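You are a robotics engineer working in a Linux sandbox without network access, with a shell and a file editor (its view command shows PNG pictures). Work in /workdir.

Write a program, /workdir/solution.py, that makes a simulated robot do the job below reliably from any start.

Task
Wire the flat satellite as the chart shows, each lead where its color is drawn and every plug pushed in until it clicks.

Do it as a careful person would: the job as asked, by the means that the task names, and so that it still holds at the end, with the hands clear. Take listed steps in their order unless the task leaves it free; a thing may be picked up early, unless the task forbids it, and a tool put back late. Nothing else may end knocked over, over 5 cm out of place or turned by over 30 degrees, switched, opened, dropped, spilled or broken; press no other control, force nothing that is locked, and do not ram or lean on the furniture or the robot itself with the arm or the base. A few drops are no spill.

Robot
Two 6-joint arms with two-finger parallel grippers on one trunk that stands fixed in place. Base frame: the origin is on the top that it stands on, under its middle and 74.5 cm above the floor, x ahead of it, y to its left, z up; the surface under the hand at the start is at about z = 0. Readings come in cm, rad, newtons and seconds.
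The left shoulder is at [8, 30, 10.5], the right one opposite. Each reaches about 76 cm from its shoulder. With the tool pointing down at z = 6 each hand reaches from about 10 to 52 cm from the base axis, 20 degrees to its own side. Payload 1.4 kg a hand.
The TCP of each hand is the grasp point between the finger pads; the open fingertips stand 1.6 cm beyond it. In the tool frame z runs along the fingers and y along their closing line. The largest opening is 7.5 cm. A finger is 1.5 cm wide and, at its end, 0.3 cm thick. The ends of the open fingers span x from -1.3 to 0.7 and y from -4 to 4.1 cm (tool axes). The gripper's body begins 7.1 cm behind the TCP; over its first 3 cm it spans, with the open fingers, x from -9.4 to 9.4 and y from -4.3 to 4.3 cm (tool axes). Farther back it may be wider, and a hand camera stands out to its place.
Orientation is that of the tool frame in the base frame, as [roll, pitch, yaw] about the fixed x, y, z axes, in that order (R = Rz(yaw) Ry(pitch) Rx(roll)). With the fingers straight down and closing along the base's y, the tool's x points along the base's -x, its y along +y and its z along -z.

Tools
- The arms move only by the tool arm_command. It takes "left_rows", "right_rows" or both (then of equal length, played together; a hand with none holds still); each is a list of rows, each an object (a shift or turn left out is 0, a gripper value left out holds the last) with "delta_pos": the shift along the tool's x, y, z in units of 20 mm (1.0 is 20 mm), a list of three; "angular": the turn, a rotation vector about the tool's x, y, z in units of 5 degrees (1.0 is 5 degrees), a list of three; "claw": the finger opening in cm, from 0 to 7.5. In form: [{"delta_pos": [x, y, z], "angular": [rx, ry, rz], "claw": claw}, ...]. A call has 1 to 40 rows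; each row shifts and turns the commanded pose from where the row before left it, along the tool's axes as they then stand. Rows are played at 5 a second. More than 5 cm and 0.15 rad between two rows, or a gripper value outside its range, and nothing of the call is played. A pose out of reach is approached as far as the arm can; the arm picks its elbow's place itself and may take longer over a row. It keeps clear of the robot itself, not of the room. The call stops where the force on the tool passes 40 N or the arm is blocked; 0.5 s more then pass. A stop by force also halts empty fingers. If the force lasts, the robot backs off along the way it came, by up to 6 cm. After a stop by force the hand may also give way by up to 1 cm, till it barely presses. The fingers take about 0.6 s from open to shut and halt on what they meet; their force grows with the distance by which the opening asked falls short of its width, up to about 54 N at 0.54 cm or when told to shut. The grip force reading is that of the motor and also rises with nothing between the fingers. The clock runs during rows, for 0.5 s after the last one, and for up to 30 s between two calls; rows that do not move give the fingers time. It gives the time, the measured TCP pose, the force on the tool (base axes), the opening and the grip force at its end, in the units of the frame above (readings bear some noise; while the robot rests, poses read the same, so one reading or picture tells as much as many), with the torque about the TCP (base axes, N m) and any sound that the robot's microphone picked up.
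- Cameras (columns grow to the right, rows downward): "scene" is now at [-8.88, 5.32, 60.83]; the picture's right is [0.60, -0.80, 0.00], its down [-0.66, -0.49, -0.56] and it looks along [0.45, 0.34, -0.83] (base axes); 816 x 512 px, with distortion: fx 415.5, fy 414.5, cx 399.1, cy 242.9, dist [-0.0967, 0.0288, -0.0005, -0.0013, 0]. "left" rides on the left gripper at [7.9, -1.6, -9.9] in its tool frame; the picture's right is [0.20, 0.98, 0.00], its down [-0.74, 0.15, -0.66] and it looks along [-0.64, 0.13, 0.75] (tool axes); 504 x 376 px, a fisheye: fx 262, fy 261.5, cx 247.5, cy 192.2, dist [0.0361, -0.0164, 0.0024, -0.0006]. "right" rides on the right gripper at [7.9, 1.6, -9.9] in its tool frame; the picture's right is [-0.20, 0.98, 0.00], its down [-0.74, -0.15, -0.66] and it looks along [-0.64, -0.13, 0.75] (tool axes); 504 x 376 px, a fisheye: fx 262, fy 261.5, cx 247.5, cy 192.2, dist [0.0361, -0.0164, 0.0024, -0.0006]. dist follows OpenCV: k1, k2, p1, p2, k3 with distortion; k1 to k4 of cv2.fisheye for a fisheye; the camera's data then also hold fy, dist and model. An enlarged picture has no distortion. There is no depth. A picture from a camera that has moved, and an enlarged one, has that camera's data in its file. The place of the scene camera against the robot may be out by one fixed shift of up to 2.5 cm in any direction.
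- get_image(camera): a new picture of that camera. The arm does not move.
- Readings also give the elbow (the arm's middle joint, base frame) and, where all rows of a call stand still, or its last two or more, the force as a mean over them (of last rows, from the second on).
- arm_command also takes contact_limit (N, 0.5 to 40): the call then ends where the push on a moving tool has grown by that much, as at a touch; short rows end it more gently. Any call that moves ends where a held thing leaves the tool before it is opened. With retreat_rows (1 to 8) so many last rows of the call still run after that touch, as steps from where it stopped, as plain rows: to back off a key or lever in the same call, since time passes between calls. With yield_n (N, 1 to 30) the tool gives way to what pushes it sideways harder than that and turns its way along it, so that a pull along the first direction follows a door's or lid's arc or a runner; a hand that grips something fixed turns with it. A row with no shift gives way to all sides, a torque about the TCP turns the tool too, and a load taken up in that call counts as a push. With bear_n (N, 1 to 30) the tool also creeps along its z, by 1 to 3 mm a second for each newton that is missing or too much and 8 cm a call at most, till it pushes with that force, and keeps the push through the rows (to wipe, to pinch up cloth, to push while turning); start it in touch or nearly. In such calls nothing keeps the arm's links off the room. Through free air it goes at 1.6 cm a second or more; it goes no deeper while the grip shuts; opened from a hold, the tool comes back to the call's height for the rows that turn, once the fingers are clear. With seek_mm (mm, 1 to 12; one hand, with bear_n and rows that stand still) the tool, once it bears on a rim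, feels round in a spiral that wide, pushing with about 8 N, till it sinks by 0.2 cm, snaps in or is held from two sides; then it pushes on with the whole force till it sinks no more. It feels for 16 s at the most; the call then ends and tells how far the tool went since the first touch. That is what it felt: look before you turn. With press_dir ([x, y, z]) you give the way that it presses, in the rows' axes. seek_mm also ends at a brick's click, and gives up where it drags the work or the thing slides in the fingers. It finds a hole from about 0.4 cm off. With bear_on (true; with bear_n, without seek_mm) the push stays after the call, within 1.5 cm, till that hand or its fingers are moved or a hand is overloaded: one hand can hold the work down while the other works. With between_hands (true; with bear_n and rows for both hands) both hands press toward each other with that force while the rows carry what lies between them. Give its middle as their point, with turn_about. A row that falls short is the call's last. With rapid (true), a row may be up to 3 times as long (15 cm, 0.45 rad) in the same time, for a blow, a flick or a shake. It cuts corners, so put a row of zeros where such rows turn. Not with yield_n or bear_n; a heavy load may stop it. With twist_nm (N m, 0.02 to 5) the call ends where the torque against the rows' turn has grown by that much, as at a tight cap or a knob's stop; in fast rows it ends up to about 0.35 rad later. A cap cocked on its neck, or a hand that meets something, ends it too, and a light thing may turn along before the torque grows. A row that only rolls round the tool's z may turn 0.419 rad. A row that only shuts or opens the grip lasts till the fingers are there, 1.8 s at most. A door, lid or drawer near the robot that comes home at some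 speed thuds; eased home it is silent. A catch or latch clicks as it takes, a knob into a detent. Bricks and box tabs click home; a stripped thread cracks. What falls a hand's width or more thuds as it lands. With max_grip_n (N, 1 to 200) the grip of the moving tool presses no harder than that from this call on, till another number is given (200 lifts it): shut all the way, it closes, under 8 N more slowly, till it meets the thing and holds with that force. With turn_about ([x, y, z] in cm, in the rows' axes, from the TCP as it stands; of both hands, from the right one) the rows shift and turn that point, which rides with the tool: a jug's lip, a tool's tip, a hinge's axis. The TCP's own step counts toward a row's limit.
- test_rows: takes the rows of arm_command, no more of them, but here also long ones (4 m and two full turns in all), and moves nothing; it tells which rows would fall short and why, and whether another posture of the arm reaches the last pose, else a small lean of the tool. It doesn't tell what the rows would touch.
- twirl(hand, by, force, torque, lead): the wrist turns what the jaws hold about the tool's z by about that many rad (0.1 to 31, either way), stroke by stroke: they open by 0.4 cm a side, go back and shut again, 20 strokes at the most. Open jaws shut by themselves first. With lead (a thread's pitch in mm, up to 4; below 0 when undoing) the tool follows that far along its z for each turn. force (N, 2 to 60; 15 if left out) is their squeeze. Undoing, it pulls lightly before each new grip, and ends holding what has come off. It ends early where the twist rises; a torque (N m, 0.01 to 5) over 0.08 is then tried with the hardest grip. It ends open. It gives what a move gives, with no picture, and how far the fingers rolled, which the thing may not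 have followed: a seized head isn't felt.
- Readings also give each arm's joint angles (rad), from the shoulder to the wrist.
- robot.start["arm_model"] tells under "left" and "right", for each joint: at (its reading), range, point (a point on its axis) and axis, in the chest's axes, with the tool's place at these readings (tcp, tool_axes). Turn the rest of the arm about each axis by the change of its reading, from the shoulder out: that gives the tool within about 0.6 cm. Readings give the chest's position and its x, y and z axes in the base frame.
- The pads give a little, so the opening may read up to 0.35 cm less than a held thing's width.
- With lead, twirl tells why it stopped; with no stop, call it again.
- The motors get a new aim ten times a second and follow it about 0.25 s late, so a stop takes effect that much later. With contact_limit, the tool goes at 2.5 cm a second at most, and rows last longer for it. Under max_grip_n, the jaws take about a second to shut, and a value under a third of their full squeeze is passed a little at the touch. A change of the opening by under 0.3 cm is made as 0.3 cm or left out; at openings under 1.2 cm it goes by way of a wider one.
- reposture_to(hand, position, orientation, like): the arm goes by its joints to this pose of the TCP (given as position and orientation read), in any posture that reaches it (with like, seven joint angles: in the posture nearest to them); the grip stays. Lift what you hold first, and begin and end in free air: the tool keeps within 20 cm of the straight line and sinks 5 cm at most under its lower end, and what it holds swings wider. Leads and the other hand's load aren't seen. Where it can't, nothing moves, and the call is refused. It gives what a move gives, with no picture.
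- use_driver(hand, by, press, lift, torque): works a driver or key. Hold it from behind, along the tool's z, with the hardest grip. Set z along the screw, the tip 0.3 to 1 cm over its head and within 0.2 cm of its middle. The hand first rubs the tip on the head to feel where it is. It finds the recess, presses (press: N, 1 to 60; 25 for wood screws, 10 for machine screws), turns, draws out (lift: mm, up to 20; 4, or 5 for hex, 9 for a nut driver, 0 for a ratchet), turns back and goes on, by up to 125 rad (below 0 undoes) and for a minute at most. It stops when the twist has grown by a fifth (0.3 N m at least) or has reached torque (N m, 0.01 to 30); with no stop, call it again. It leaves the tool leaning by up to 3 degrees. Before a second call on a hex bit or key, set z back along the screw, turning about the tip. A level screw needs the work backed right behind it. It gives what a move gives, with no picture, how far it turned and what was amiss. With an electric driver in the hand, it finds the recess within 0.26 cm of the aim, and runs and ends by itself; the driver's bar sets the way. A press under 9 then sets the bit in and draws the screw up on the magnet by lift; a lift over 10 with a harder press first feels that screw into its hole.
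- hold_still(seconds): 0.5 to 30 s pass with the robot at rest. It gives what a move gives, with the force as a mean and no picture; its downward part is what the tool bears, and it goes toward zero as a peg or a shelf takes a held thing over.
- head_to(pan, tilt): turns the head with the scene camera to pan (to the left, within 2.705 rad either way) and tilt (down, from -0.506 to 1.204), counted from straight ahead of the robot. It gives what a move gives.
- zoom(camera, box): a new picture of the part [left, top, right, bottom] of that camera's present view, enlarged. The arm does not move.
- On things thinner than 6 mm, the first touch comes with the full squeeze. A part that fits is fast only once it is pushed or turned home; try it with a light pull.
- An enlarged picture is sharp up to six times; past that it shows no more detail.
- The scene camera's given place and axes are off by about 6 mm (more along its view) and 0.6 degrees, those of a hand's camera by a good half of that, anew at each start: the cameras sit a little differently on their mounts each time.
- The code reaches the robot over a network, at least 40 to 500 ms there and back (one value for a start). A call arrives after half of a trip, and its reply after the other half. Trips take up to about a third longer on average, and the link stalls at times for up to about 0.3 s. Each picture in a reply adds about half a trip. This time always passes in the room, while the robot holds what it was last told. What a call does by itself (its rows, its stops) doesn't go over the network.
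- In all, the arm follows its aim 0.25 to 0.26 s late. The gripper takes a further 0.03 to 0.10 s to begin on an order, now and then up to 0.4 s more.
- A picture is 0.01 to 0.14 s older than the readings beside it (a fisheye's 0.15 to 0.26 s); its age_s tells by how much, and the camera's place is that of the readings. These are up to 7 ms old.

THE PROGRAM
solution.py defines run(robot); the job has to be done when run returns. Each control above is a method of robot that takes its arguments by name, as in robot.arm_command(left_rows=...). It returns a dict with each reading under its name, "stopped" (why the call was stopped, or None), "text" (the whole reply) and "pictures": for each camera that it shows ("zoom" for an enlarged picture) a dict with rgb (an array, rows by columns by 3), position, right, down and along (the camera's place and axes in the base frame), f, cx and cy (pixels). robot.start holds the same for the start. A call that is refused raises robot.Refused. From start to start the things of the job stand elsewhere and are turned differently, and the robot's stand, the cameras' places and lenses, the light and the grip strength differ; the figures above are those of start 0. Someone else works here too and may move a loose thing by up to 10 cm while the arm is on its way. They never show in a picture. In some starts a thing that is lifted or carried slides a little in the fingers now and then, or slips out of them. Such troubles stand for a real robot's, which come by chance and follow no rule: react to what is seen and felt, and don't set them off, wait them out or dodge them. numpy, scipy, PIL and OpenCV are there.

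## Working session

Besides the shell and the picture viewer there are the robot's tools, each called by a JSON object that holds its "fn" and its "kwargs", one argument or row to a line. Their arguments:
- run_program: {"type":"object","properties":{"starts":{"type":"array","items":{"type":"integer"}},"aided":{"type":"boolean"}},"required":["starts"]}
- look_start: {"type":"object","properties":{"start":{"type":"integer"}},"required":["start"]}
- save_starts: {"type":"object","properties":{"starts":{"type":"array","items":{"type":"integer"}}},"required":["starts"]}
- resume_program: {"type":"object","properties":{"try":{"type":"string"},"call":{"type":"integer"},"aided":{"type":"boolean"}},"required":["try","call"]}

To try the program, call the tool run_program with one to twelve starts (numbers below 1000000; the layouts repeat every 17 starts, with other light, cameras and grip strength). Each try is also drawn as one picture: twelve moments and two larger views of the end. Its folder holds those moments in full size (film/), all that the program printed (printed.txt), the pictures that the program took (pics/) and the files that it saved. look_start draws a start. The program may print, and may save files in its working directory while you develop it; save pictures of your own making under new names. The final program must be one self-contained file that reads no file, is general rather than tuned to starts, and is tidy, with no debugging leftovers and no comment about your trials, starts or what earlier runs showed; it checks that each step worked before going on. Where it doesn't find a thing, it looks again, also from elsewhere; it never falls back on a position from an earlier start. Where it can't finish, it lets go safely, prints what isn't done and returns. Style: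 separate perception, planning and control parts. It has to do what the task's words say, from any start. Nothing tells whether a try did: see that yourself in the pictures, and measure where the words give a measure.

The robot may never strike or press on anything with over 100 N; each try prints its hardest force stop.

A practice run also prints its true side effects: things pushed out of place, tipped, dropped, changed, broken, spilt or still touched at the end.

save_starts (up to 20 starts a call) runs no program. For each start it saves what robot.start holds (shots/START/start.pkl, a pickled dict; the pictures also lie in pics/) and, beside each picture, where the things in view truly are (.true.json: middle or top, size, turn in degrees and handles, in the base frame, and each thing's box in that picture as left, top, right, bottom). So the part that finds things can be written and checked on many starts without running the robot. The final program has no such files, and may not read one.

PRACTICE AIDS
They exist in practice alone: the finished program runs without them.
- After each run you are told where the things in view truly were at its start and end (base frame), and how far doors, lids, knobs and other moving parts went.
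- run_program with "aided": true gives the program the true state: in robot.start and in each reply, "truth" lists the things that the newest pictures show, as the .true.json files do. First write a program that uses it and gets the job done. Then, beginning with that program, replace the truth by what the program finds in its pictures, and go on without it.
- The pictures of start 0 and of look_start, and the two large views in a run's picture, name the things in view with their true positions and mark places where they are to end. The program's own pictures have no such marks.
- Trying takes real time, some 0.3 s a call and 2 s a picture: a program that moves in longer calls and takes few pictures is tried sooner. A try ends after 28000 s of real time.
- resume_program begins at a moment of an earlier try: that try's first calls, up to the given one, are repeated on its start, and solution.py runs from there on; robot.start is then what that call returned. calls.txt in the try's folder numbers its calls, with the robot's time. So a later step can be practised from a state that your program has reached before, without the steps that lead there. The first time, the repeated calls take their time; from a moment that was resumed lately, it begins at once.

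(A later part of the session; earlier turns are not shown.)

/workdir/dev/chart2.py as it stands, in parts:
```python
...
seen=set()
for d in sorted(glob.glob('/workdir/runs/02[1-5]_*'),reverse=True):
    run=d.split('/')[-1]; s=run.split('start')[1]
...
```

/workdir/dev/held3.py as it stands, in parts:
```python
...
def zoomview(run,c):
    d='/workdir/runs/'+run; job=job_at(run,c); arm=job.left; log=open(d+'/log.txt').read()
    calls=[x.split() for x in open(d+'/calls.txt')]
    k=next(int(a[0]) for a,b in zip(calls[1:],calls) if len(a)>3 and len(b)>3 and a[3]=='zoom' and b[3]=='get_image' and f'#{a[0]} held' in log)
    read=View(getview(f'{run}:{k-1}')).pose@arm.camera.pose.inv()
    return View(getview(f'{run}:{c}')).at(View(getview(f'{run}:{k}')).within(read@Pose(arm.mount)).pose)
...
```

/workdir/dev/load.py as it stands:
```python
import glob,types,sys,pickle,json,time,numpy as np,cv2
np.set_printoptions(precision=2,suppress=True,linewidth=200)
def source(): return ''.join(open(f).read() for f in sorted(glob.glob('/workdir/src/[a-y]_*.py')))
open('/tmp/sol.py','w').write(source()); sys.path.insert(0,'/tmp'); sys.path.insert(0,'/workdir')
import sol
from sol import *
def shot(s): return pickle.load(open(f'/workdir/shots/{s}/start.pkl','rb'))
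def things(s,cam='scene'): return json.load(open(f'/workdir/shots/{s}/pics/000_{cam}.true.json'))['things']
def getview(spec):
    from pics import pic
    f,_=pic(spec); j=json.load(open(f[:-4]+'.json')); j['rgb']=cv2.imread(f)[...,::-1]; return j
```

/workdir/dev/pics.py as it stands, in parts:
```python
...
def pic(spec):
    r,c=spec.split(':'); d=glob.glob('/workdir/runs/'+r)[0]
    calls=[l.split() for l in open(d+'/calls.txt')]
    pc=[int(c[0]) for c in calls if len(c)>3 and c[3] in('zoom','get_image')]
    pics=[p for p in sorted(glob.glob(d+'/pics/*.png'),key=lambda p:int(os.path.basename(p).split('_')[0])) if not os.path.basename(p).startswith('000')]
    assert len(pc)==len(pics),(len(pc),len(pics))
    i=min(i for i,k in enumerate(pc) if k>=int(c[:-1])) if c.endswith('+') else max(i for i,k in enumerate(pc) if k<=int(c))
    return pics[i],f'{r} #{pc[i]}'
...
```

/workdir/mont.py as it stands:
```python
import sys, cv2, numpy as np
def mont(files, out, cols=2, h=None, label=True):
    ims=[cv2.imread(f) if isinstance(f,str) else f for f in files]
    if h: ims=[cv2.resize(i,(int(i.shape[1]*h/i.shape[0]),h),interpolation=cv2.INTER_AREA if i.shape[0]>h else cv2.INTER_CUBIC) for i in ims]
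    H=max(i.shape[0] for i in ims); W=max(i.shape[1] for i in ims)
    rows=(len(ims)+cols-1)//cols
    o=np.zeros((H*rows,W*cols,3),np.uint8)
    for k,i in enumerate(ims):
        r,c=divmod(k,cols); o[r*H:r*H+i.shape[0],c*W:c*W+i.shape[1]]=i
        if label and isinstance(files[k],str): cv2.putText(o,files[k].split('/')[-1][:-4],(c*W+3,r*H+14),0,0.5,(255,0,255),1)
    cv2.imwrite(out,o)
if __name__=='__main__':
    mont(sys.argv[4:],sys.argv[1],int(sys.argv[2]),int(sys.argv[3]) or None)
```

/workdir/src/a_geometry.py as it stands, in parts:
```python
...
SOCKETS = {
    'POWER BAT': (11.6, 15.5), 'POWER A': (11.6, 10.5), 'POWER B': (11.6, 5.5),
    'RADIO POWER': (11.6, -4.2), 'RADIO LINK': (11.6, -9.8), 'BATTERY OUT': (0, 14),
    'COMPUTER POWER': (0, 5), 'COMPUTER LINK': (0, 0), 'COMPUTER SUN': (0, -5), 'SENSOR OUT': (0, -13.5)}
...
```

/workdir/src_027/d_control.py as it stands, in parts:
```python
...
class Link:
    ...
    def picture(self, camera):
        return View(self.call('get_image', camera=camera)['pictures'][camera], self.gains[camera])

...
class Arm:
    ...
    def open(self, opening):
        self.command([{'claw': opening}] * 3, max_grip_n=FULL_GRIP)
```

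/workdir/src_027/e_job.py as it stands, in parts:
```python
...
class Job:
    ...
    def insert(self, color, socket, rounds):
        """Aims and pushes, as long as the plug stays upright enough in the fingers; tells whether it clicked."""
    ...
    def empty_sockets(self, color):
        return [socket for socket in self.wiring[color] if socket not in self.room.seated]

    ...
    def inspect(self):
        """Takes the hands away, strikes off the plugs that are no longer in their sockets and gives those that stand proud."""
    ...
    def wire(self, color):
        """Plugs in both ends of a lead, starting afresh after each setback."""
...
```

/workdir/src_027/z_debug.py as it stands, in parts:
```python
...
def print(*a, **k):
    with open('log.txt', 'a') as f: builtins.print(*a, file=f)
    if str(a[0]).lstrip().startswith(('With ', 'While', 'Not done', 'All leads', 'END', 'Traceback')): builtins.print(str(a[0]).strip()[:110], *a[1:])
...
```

View /workdir/v/a.png

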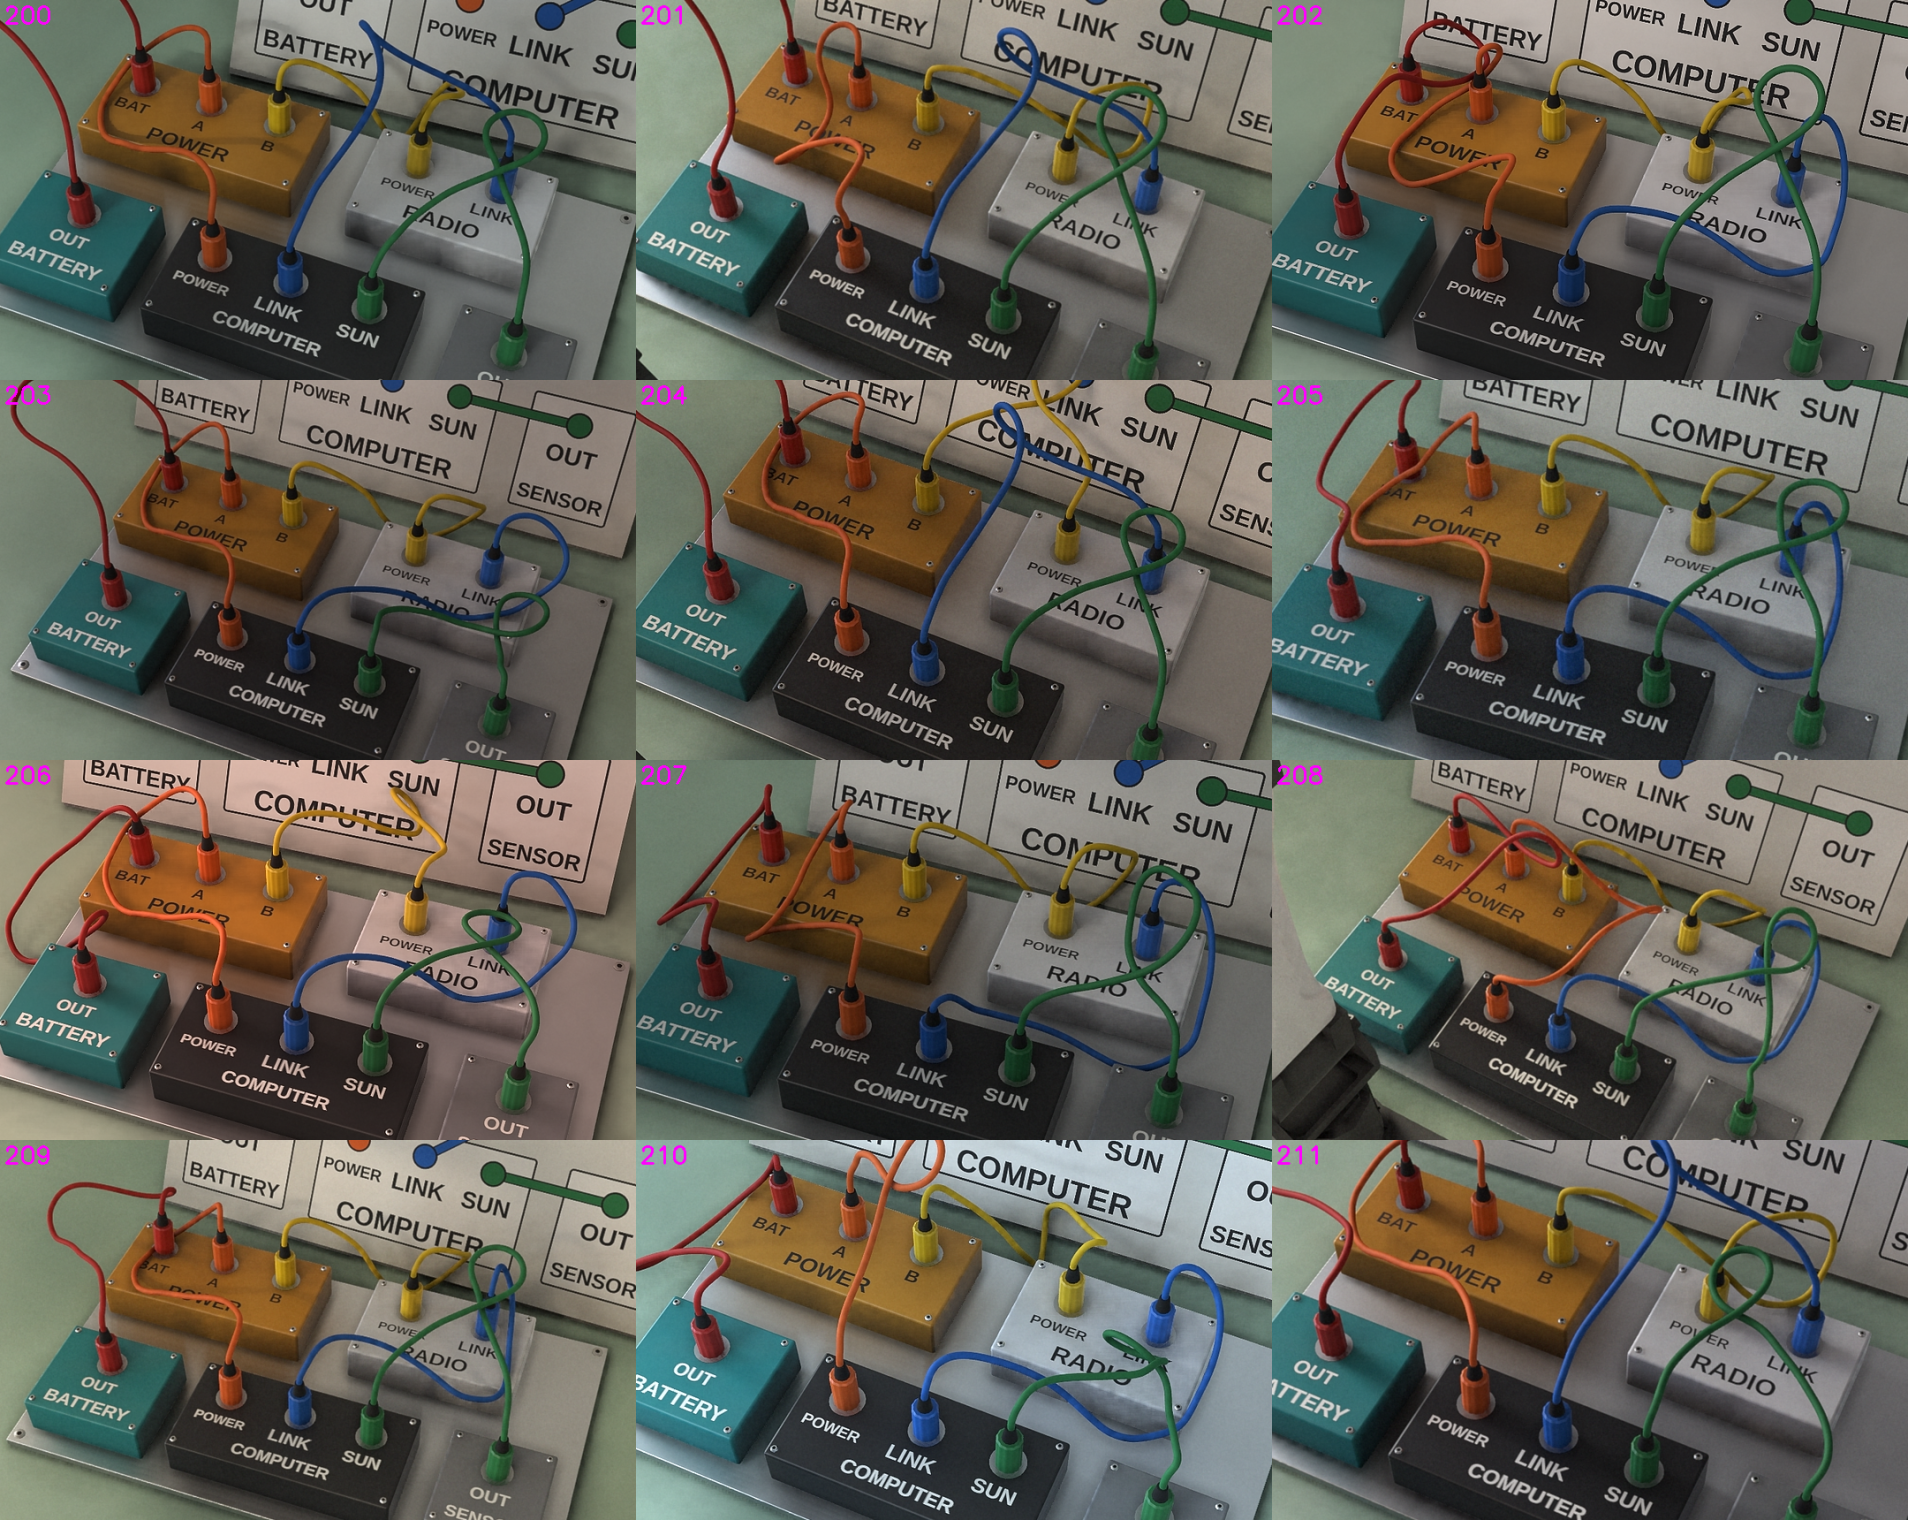

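```bash
cd /workdir && cat > dev/seq.py <<'EOF'
"""seq.py RUN t0 t1 [kinds] cols h -> montage of the pictures between two sim times"""
import sys,glob,os,cv2
sys.path.insert(0,'/workdir')
from mont import mont
def listing(r):
    d=glob.glob('/workdir/runs/'+r)[0]
    calls=[l.split() for l in open(d+'/calls.txt')]
    pc=[(int(c[0]),float(c[1])) for c in calls if len(c)>3 and c[3] in('zoom','get_image')]
    pics=[p for p in sorted(glob.glob(d+'/pics/*.png'),key=lambda p:int(os.path.basename(p).split('_')[0])) if not os.path.basename(p).startswith('000')]
    assert len(pc)==len(pics)
    return [(c,t,p) for (c,t),p in zip(pc,pics)]
if __name__=='__main__':
    r,t0,t1,kinds,cols,h=sys.argv[1:7]; ims=[]
    for c,t,p in listing(r):
        if float(t0)<=t<=float(t1) and any(k in p for k in kinds.split(',')):
            im=cv2.imread(p); cv2.putText(im,f'#{c} {t:.0f}s',(4,22),0,0.8*im.shape[0]/376,(255,0,255),2); ims.append(im)
    print(len(ims)); mont(ims,'/workdir/v/a.png',int(cols),int(h))
EOF
python3 dev/seq.py 027_start209 890 1060 _left,_zoom 6 235
```

```text
21
```

View /workdir/v/a.png

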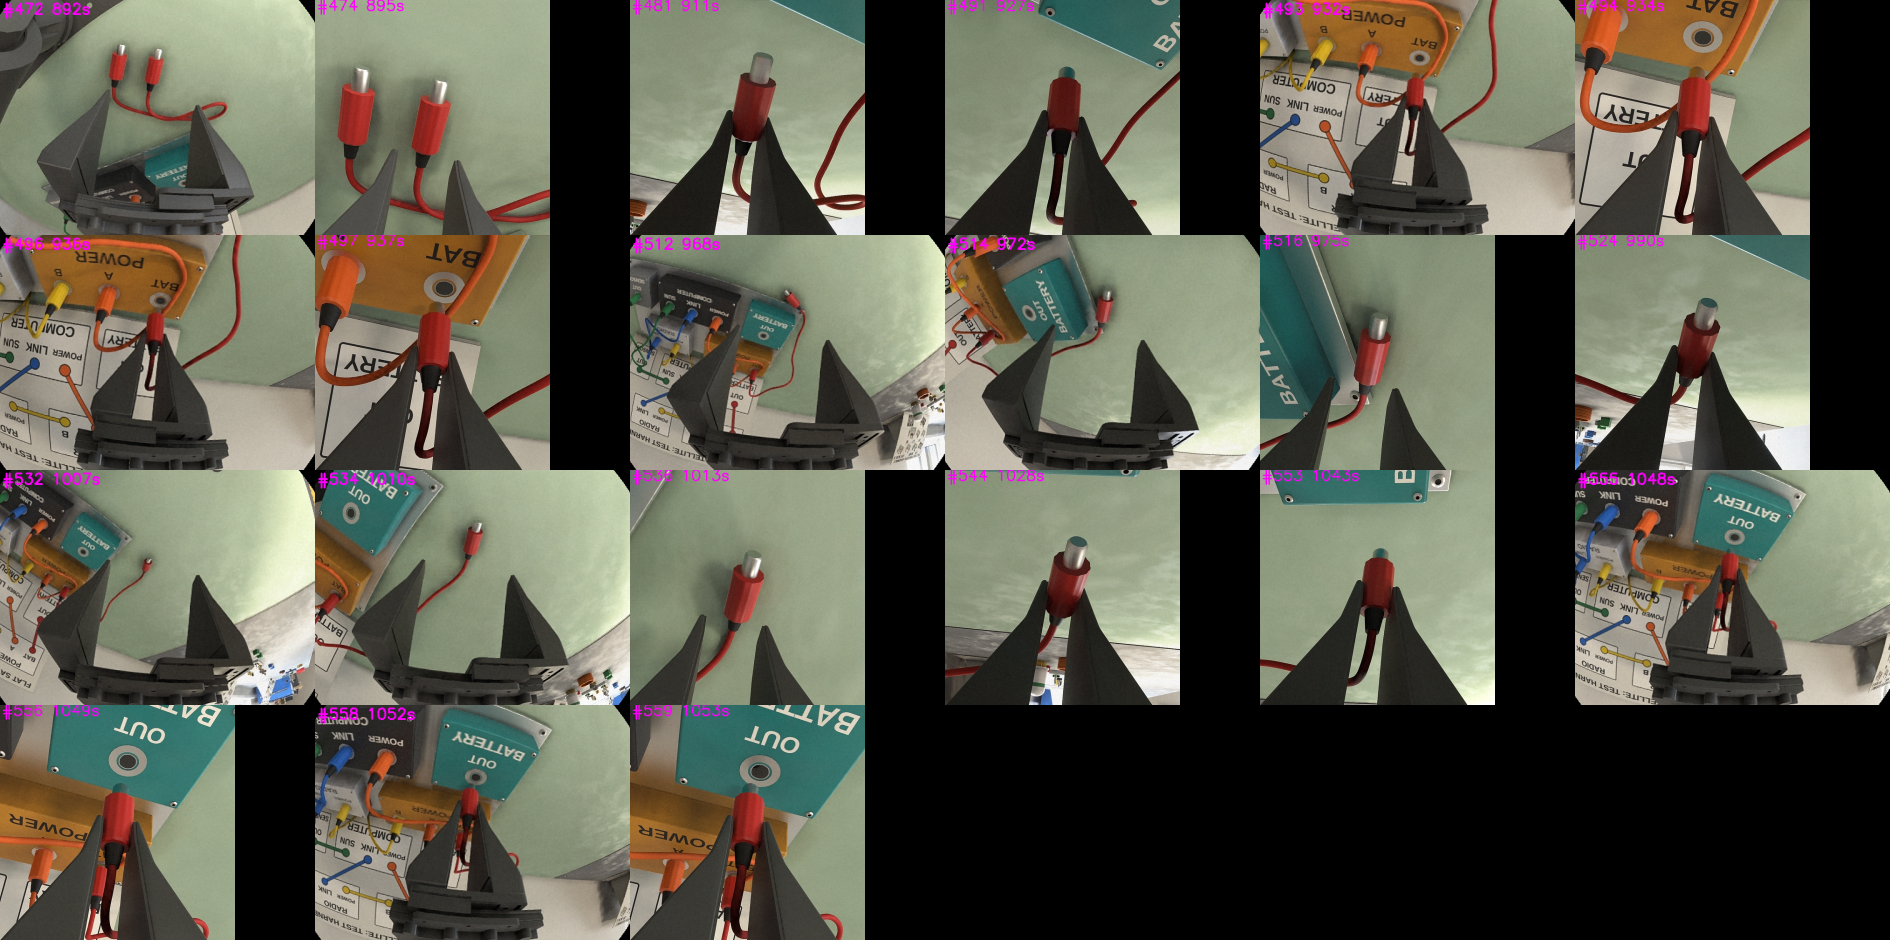

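```bash
cd /workdir && cat dev/sock.py | head -40; cat dev/ck.py | head -40; grep -h "RAISED" runs/026_*/log.txt | awk '{print $NF}' | sort | uniq -c; grep -h "inspect" runs/026_*/log.txt | sed "s/np.float64//g; s/'[A-Z ]*': //g" | cut -c1-150
```

```text
from ck import *
# all socket sights: rerun locate; consistency between the first and second sight
rows=[]
for d in sorted(glob.glob('/workdir/runs/'+sys.argv[1])):
    run=d.split('/')[-1]; L=open(d+'/log.txt').read().split('\n')
    for i,l in enumerate(L):
        m=re.search(r'#\d+ yaw ([A-Z ]+) -?\d',l)
        if not m or not re.search(sys.argv[2],m[1]): continue
        calls=[]
        for l2 in L[i+1:i+8]:
            k=re.search(r'#(\d+) sight (\d+)',l2)
            if k: calls.append((int(k[1]),int(k[2])))
            if 'With' in l2 or 'aim' in l2: break
        if not calls: continue
        job=job_at(run,calls[0][0])
        if hasattr(sol.BoardMap,'respot'): job.map.respot()
        res=[]
        for c,n in calls[:2]:
            v,tool=hand_view(job,run,c); t=time.time()
            b,s=job.map.locate(v,tool.inv()@job.room.board,1.5)
            res.append((n,s,None if b is None else tool@b@socket_point(m[1])-job.room.board@socket_point(m[1]),time.time()-t))
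        print(run,calls[0][0],m[1],*[f'{n}->{s} {p}' for n,s,p,t in res],'diff',res[1][2]-res[0][2] if len(res)>1 and res[0][2] is not None and res[1][2] is not None else None,'%.2f'%res[0][3])
from load import *
import re
class FakeLink:
    readings={}
def _unpack(o, link):
    if isinstance(o, tuple) and o and isinstance(o[0], str) and o[0] == '@link': return link
    if isinstance(o, tuple) and o and isinstance(o[0], str) and o[0] == '@obj':
        x = object.__new__(getattr(sol,o[1])); x.__dict__.update(_unpack(o[2], link)); return x
    if isinstance(o, dict): return {k: _unpack(v, link) for k, v in o.items()}
    if isinstance(o, (list, tuple)): return type(o)(_unpack(v, link) for v in o)
    return o
def job_at(run,call):
    cks=[int(f.split('/ck')[1][:-4]) for f in glob.glob(f'/workdir/runs/{run}/ck*.pkl')]
    c=max(k for k in cks if k<=call)
    state,_,old=pickle.load(open(f'/workdir/runs/{run}/ck{c}.pkl','rb')); link=FakeLink(); link.readings=old
    return _unpack(state,link)
def hand_view(job,run,call):
    arm=job.left; v=View(getview(f'{run}:{call}')); read=v.pose@arm.camera.pose.inv()
    tool=arm.kin.pose(arm.kin.joints(read)+arm.kin.offsets)
    return v.within(read@Pose(arm.mount)),tool
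      1 4.6]
      1 4.8]
      5 4.9]
     10 5.0]
      6 5.1]
      4 5.2]
      1 5.3]
      4 5.4]
806s #492 inspect {(-0.04), (0.04), (-0.0), (0.08), (0.04), (0.07), (-0.01), (0.0), (-0.01), (-0.04)}
1204s #567 inspect {(0.03), (0.06), (0.0), (0.01), (0.01), (0.05), (-0.0), (-0.06), (0.03), (0.02)}
863s #501 inspect {(0.0), (0.01), (-0.04), (0.01), (0.04), (0.11), (-0.01), (-0.07), (0.03), (-0.01)}
893s #518 inspect {(0.01), (0.01), (-0.05), (0.01), (0.03), (0.12), (-0.01), (-0.07), (0.03), (-0.01)}
923s #535 inspect {(0.01), (0.01), (-0.03), (0.01), (0.02), (0.06), (-0.01), (-0.07), (0.03), (-0.01)}
791s #478 inspect {(-0.0), (0.05), (0.01), (-0.03), (0.04), (0.05), (-0.02), (-0.03), (0.02), (0.08)}
1048s #649 inspect {(0.03), (-0.02), (0.03), (0.03), (0.01), (-0.01), (-0.07), (0.16), (-0.01), (-0.01)}
1078s #665 inspect {(0.02), (-0.02), (0.03), (0.04), (0.02), (-0.01), (-0.07), (0.2), (-0.0), (-0.01)}
1107s #681 inspect {(0.03), (-0.01), (0.04), (0.04), (0.02), (-0.01), (-0.07), (0.16), (0.01), (-0.01)}
1129s #569 inspect {(0.02), (-0.11), (-0.01), (-0.19), (-0.02), (-0.02), (-0.01), (-0.11), (-0.02), (-0.03)}
812s #473 inspect {(0.01), (-0.02), (0.03), (0.07), (0.02), (0.09), (-0.0), (-0.06), (0.04), (-0.05)}
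1193s #720 inspect {(-0.01), (-0.01), (-0.04), (-0.06), (0.0), (0.07), (0.0), (-0.03), (-0.01), (-0.08)}
1296s #695 inspect {(-0.04), (-0.06), (-0.03), (-0.06), (-0.01), (0.02), (-0.01), (-0.06), (-0.01), (-0.01)}
963s #558 inspect {(-0.01), (-0.04), (0.02), (0.01), (-0.01), (0.05), (-0.04), (-0.02), (0.01), (0.02)}
910s #509 inspect {(-0.02), (-0.02), (-0.01), (-0.11), (-0.04), (0.06), (-0.04), (-0.04), (-0.06), (-0.09)}
1201s #599 inspect {(0.04), (0.01), (-0.02), (-0.07), None, None, (-0.01), (-0.07), (0.03), (0.04)}
1406s #701 inspect {(0.04), (0.02), (-0.03), (-0.06), (-0.0), (-0.07), (-0.0), (0.03), (0.01), (-0.01)}
```

```bash
cd /workdir && python3 dev/seq.py 027_start207 690 925 _left,_scene 6 235
```

```text
20
```

View /workdir/v/a.png

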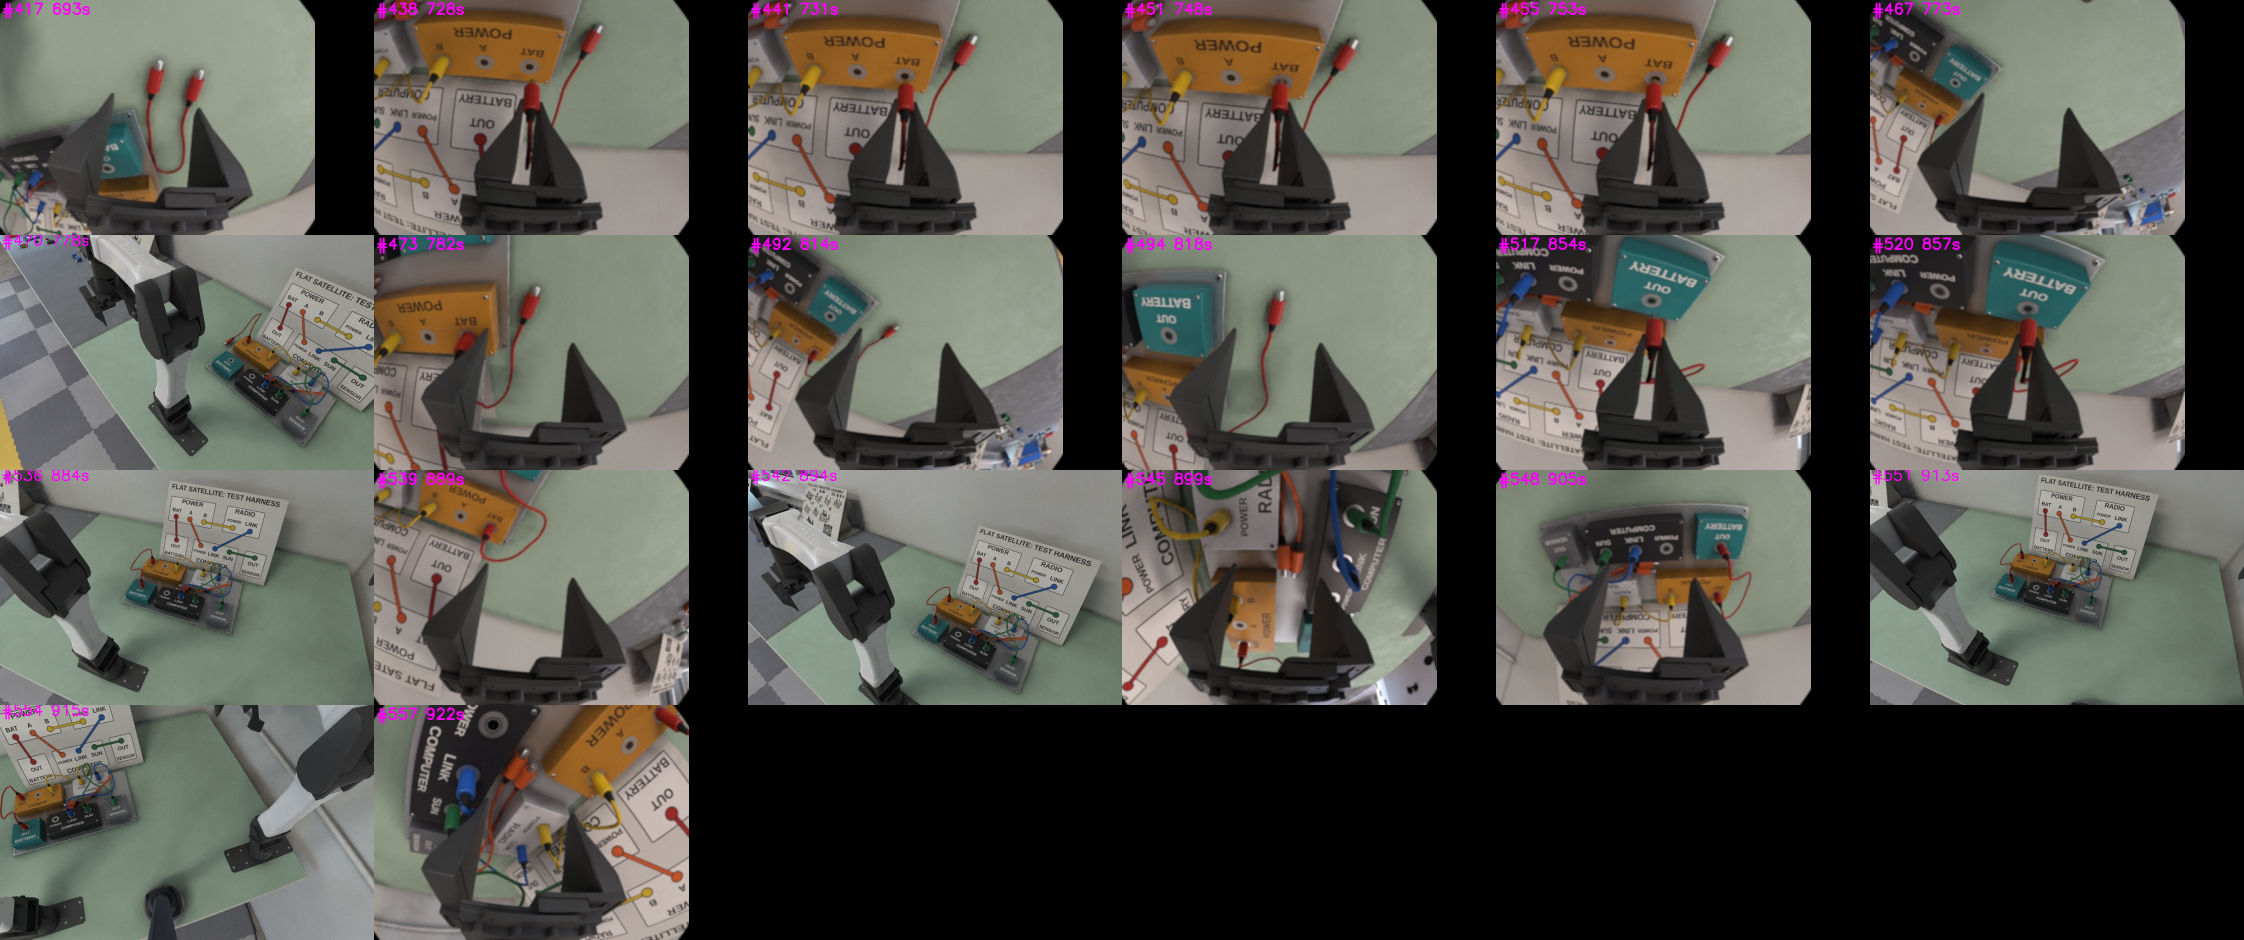

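```bash
cd /workdir && python3 dev/seq.py 027_start207 470 690 _left,_scene 6 235; grep -l "None, None" runs/026_*/log.txt; grep -c . runs/026_start117/log.txt; grep -n "RAISED" runs/026_*/log.txt | cut -c6-120
```

```text
13
561
026_start102/log.txt:186:   RAISED #254 orange plug [20.2, 38.3, 5.0]
026_start103/log.txt:332:   RAISED #419 red plug [34.1, 38.1, 5.3]
026_start104/log.txt:153:   RAISED #222 blue plug [29.9, 1.7, 4.9]
026_start105/log.txt:182:   RAISED #236 orange plug [33.9, 38.3, 5.0]
026_start105/log.txt:220:   RAISED #281 orange plug [34.0, 38.5, 5.2]
026_start105/log.txt:314:   RAISED #403 red plug [34.1, 38.2, 5.0]
026_start106/log.txt:249:   RAISED #294 blue plug [14.8, 1.6, 4.6]
026_start106/log.txt:328:   RAISED #397 orange plug [15.3, 38.5, 5.2]
026_start106/log.txt:524:   RAISED #626 red plug [19.3, 38.5, 5.2]
026_start107/log.txt:29:   RAISED #42 yellow plug [30.1, 38.1, 5.0]
026_start107/log.txt:255:   RAISED #327 orange plug [33.9, 38.5, 4.9]
026_start107/log.txt:377:   RAISED #475 red plug [34.1, 38.2, 5.0]
026_start109/log.txt:311:   RAISED #392 red plug [24.2, 38.1, 5.0]
026_start109/log.txt:358:   RAISED #445 red plug [24.2, 38.3, 5.1]
026_start111/log.txt:388:   RAISED #484 red plug [24.2, 38.1, 5.1]
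026_start111/log.txt:481:   RAISED #621 red plug [24.4, 38.2, 5.0]
026_start112/log.txt:313:   RAISED #402 green plug [30.0, 1.8, 4.9]
026_start113/log.txt:173:   RAISED #213 blue plug [40.0, 9.7, 5.0]
026_start113/log.txt:193:   RAISED #233 blue plug [40.0, 9.7, 5.4]
026_start113/log.txt:247:   RAISED #303 orange plug [29.1, 38.4, 5.0]
026_start113/log.txt:294:   RAISED #354 orange plug [29.1, 38.6, 5.1]
026_start113/log.txt:405:   RAISED #493 red plug [29.1, 38.3, 5.1]
026_start116/log.txt:26:   RAISED #39 yellow plug [20.1, 38.2, 4.9]
026_start116/log.txt:126:   RAISED #172 blue plug [20.0, 1.6, 4.8]
026_start116/log.txt:312:   RAISED #396 green plug [19.9, 1.9, 4.9]
026_start117/log.txt:27:   RAISED #38 yellow plug [30.2, 38.1, 5.0]
026_start117/log.txt:404:   RAISED #514 red plug [45.0, 35.0, 5.2]
026_start117/log.txt:409:   RAISED #517 orange plug [44.8, 30.3, 5.1]
026_start117/log.txt:426:   RAISED #535 red plug [44.9, 35.0, 5.4]
026_start117/log.txt:521:   RAISED #653 orange plug [45.0, 30.0, 5.4]
026_start117/log.txt:539:   RAISED #677 orange plug [34.2, 38.5, 5.1]
026_start117/log.txt:554:   RAISED #692 orange plug [33.4, 24.5, 5.4]
```

View /workdir/v/a.png

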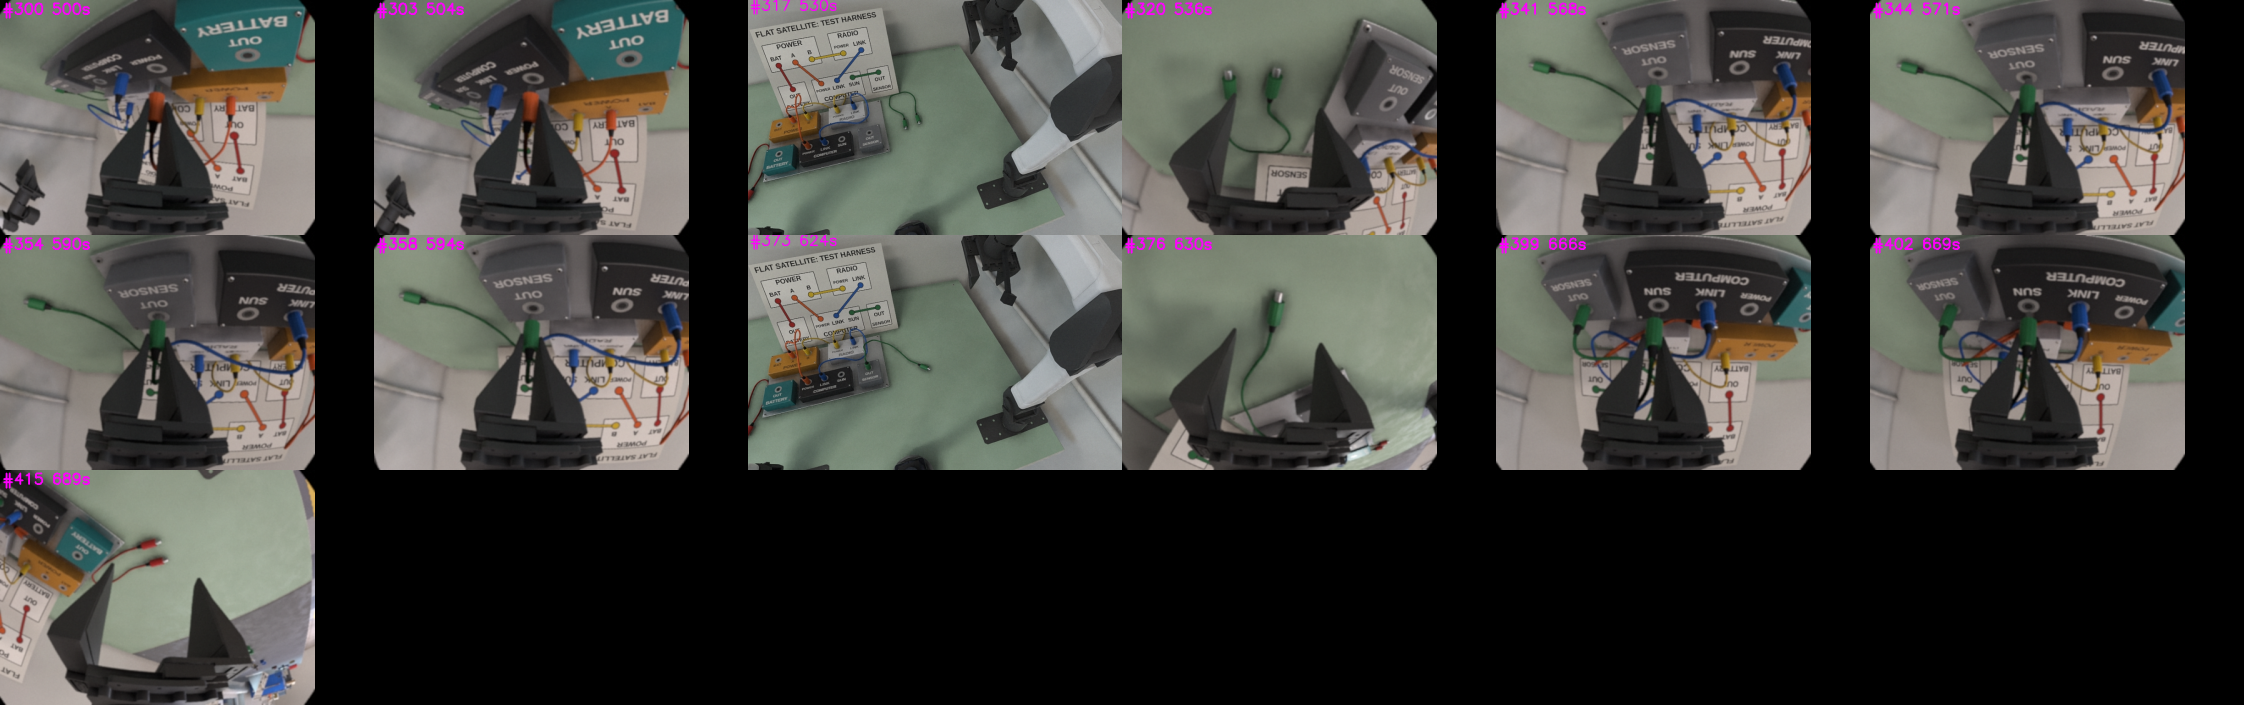

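```bash
cd /workdir && cat >> src/z_debug.py <<'EOF'

def t_var(job):
    global plan_insertions
    variant = int(job.room.board.p[1] * 1e4) % 2
    print('END variant', ['reverse', 'yaw'][variant])
    if variant == 0:
        job.next_socket = lambda color: min(job.empty_sockets(color), key=lambda s: SOCKETS[s][1])
    else:
        old = plan_insertions
        def new(kin, room, held, socket):
            yaws = old(kin, room, held, socket)
            return sorted(yaws[:max(1, len(yaws) * 3 // 4)], key=lambda y: abs(y - 1.1)) if socket == 'COMPUTER POWER' else yaws
        plan_insertions = new
    job.wire('orange')
    job.inspect()
EOF
python3 build.py "SCRIPT='t_var'" MAX_REAL=1200
```

```text
(no output)
```

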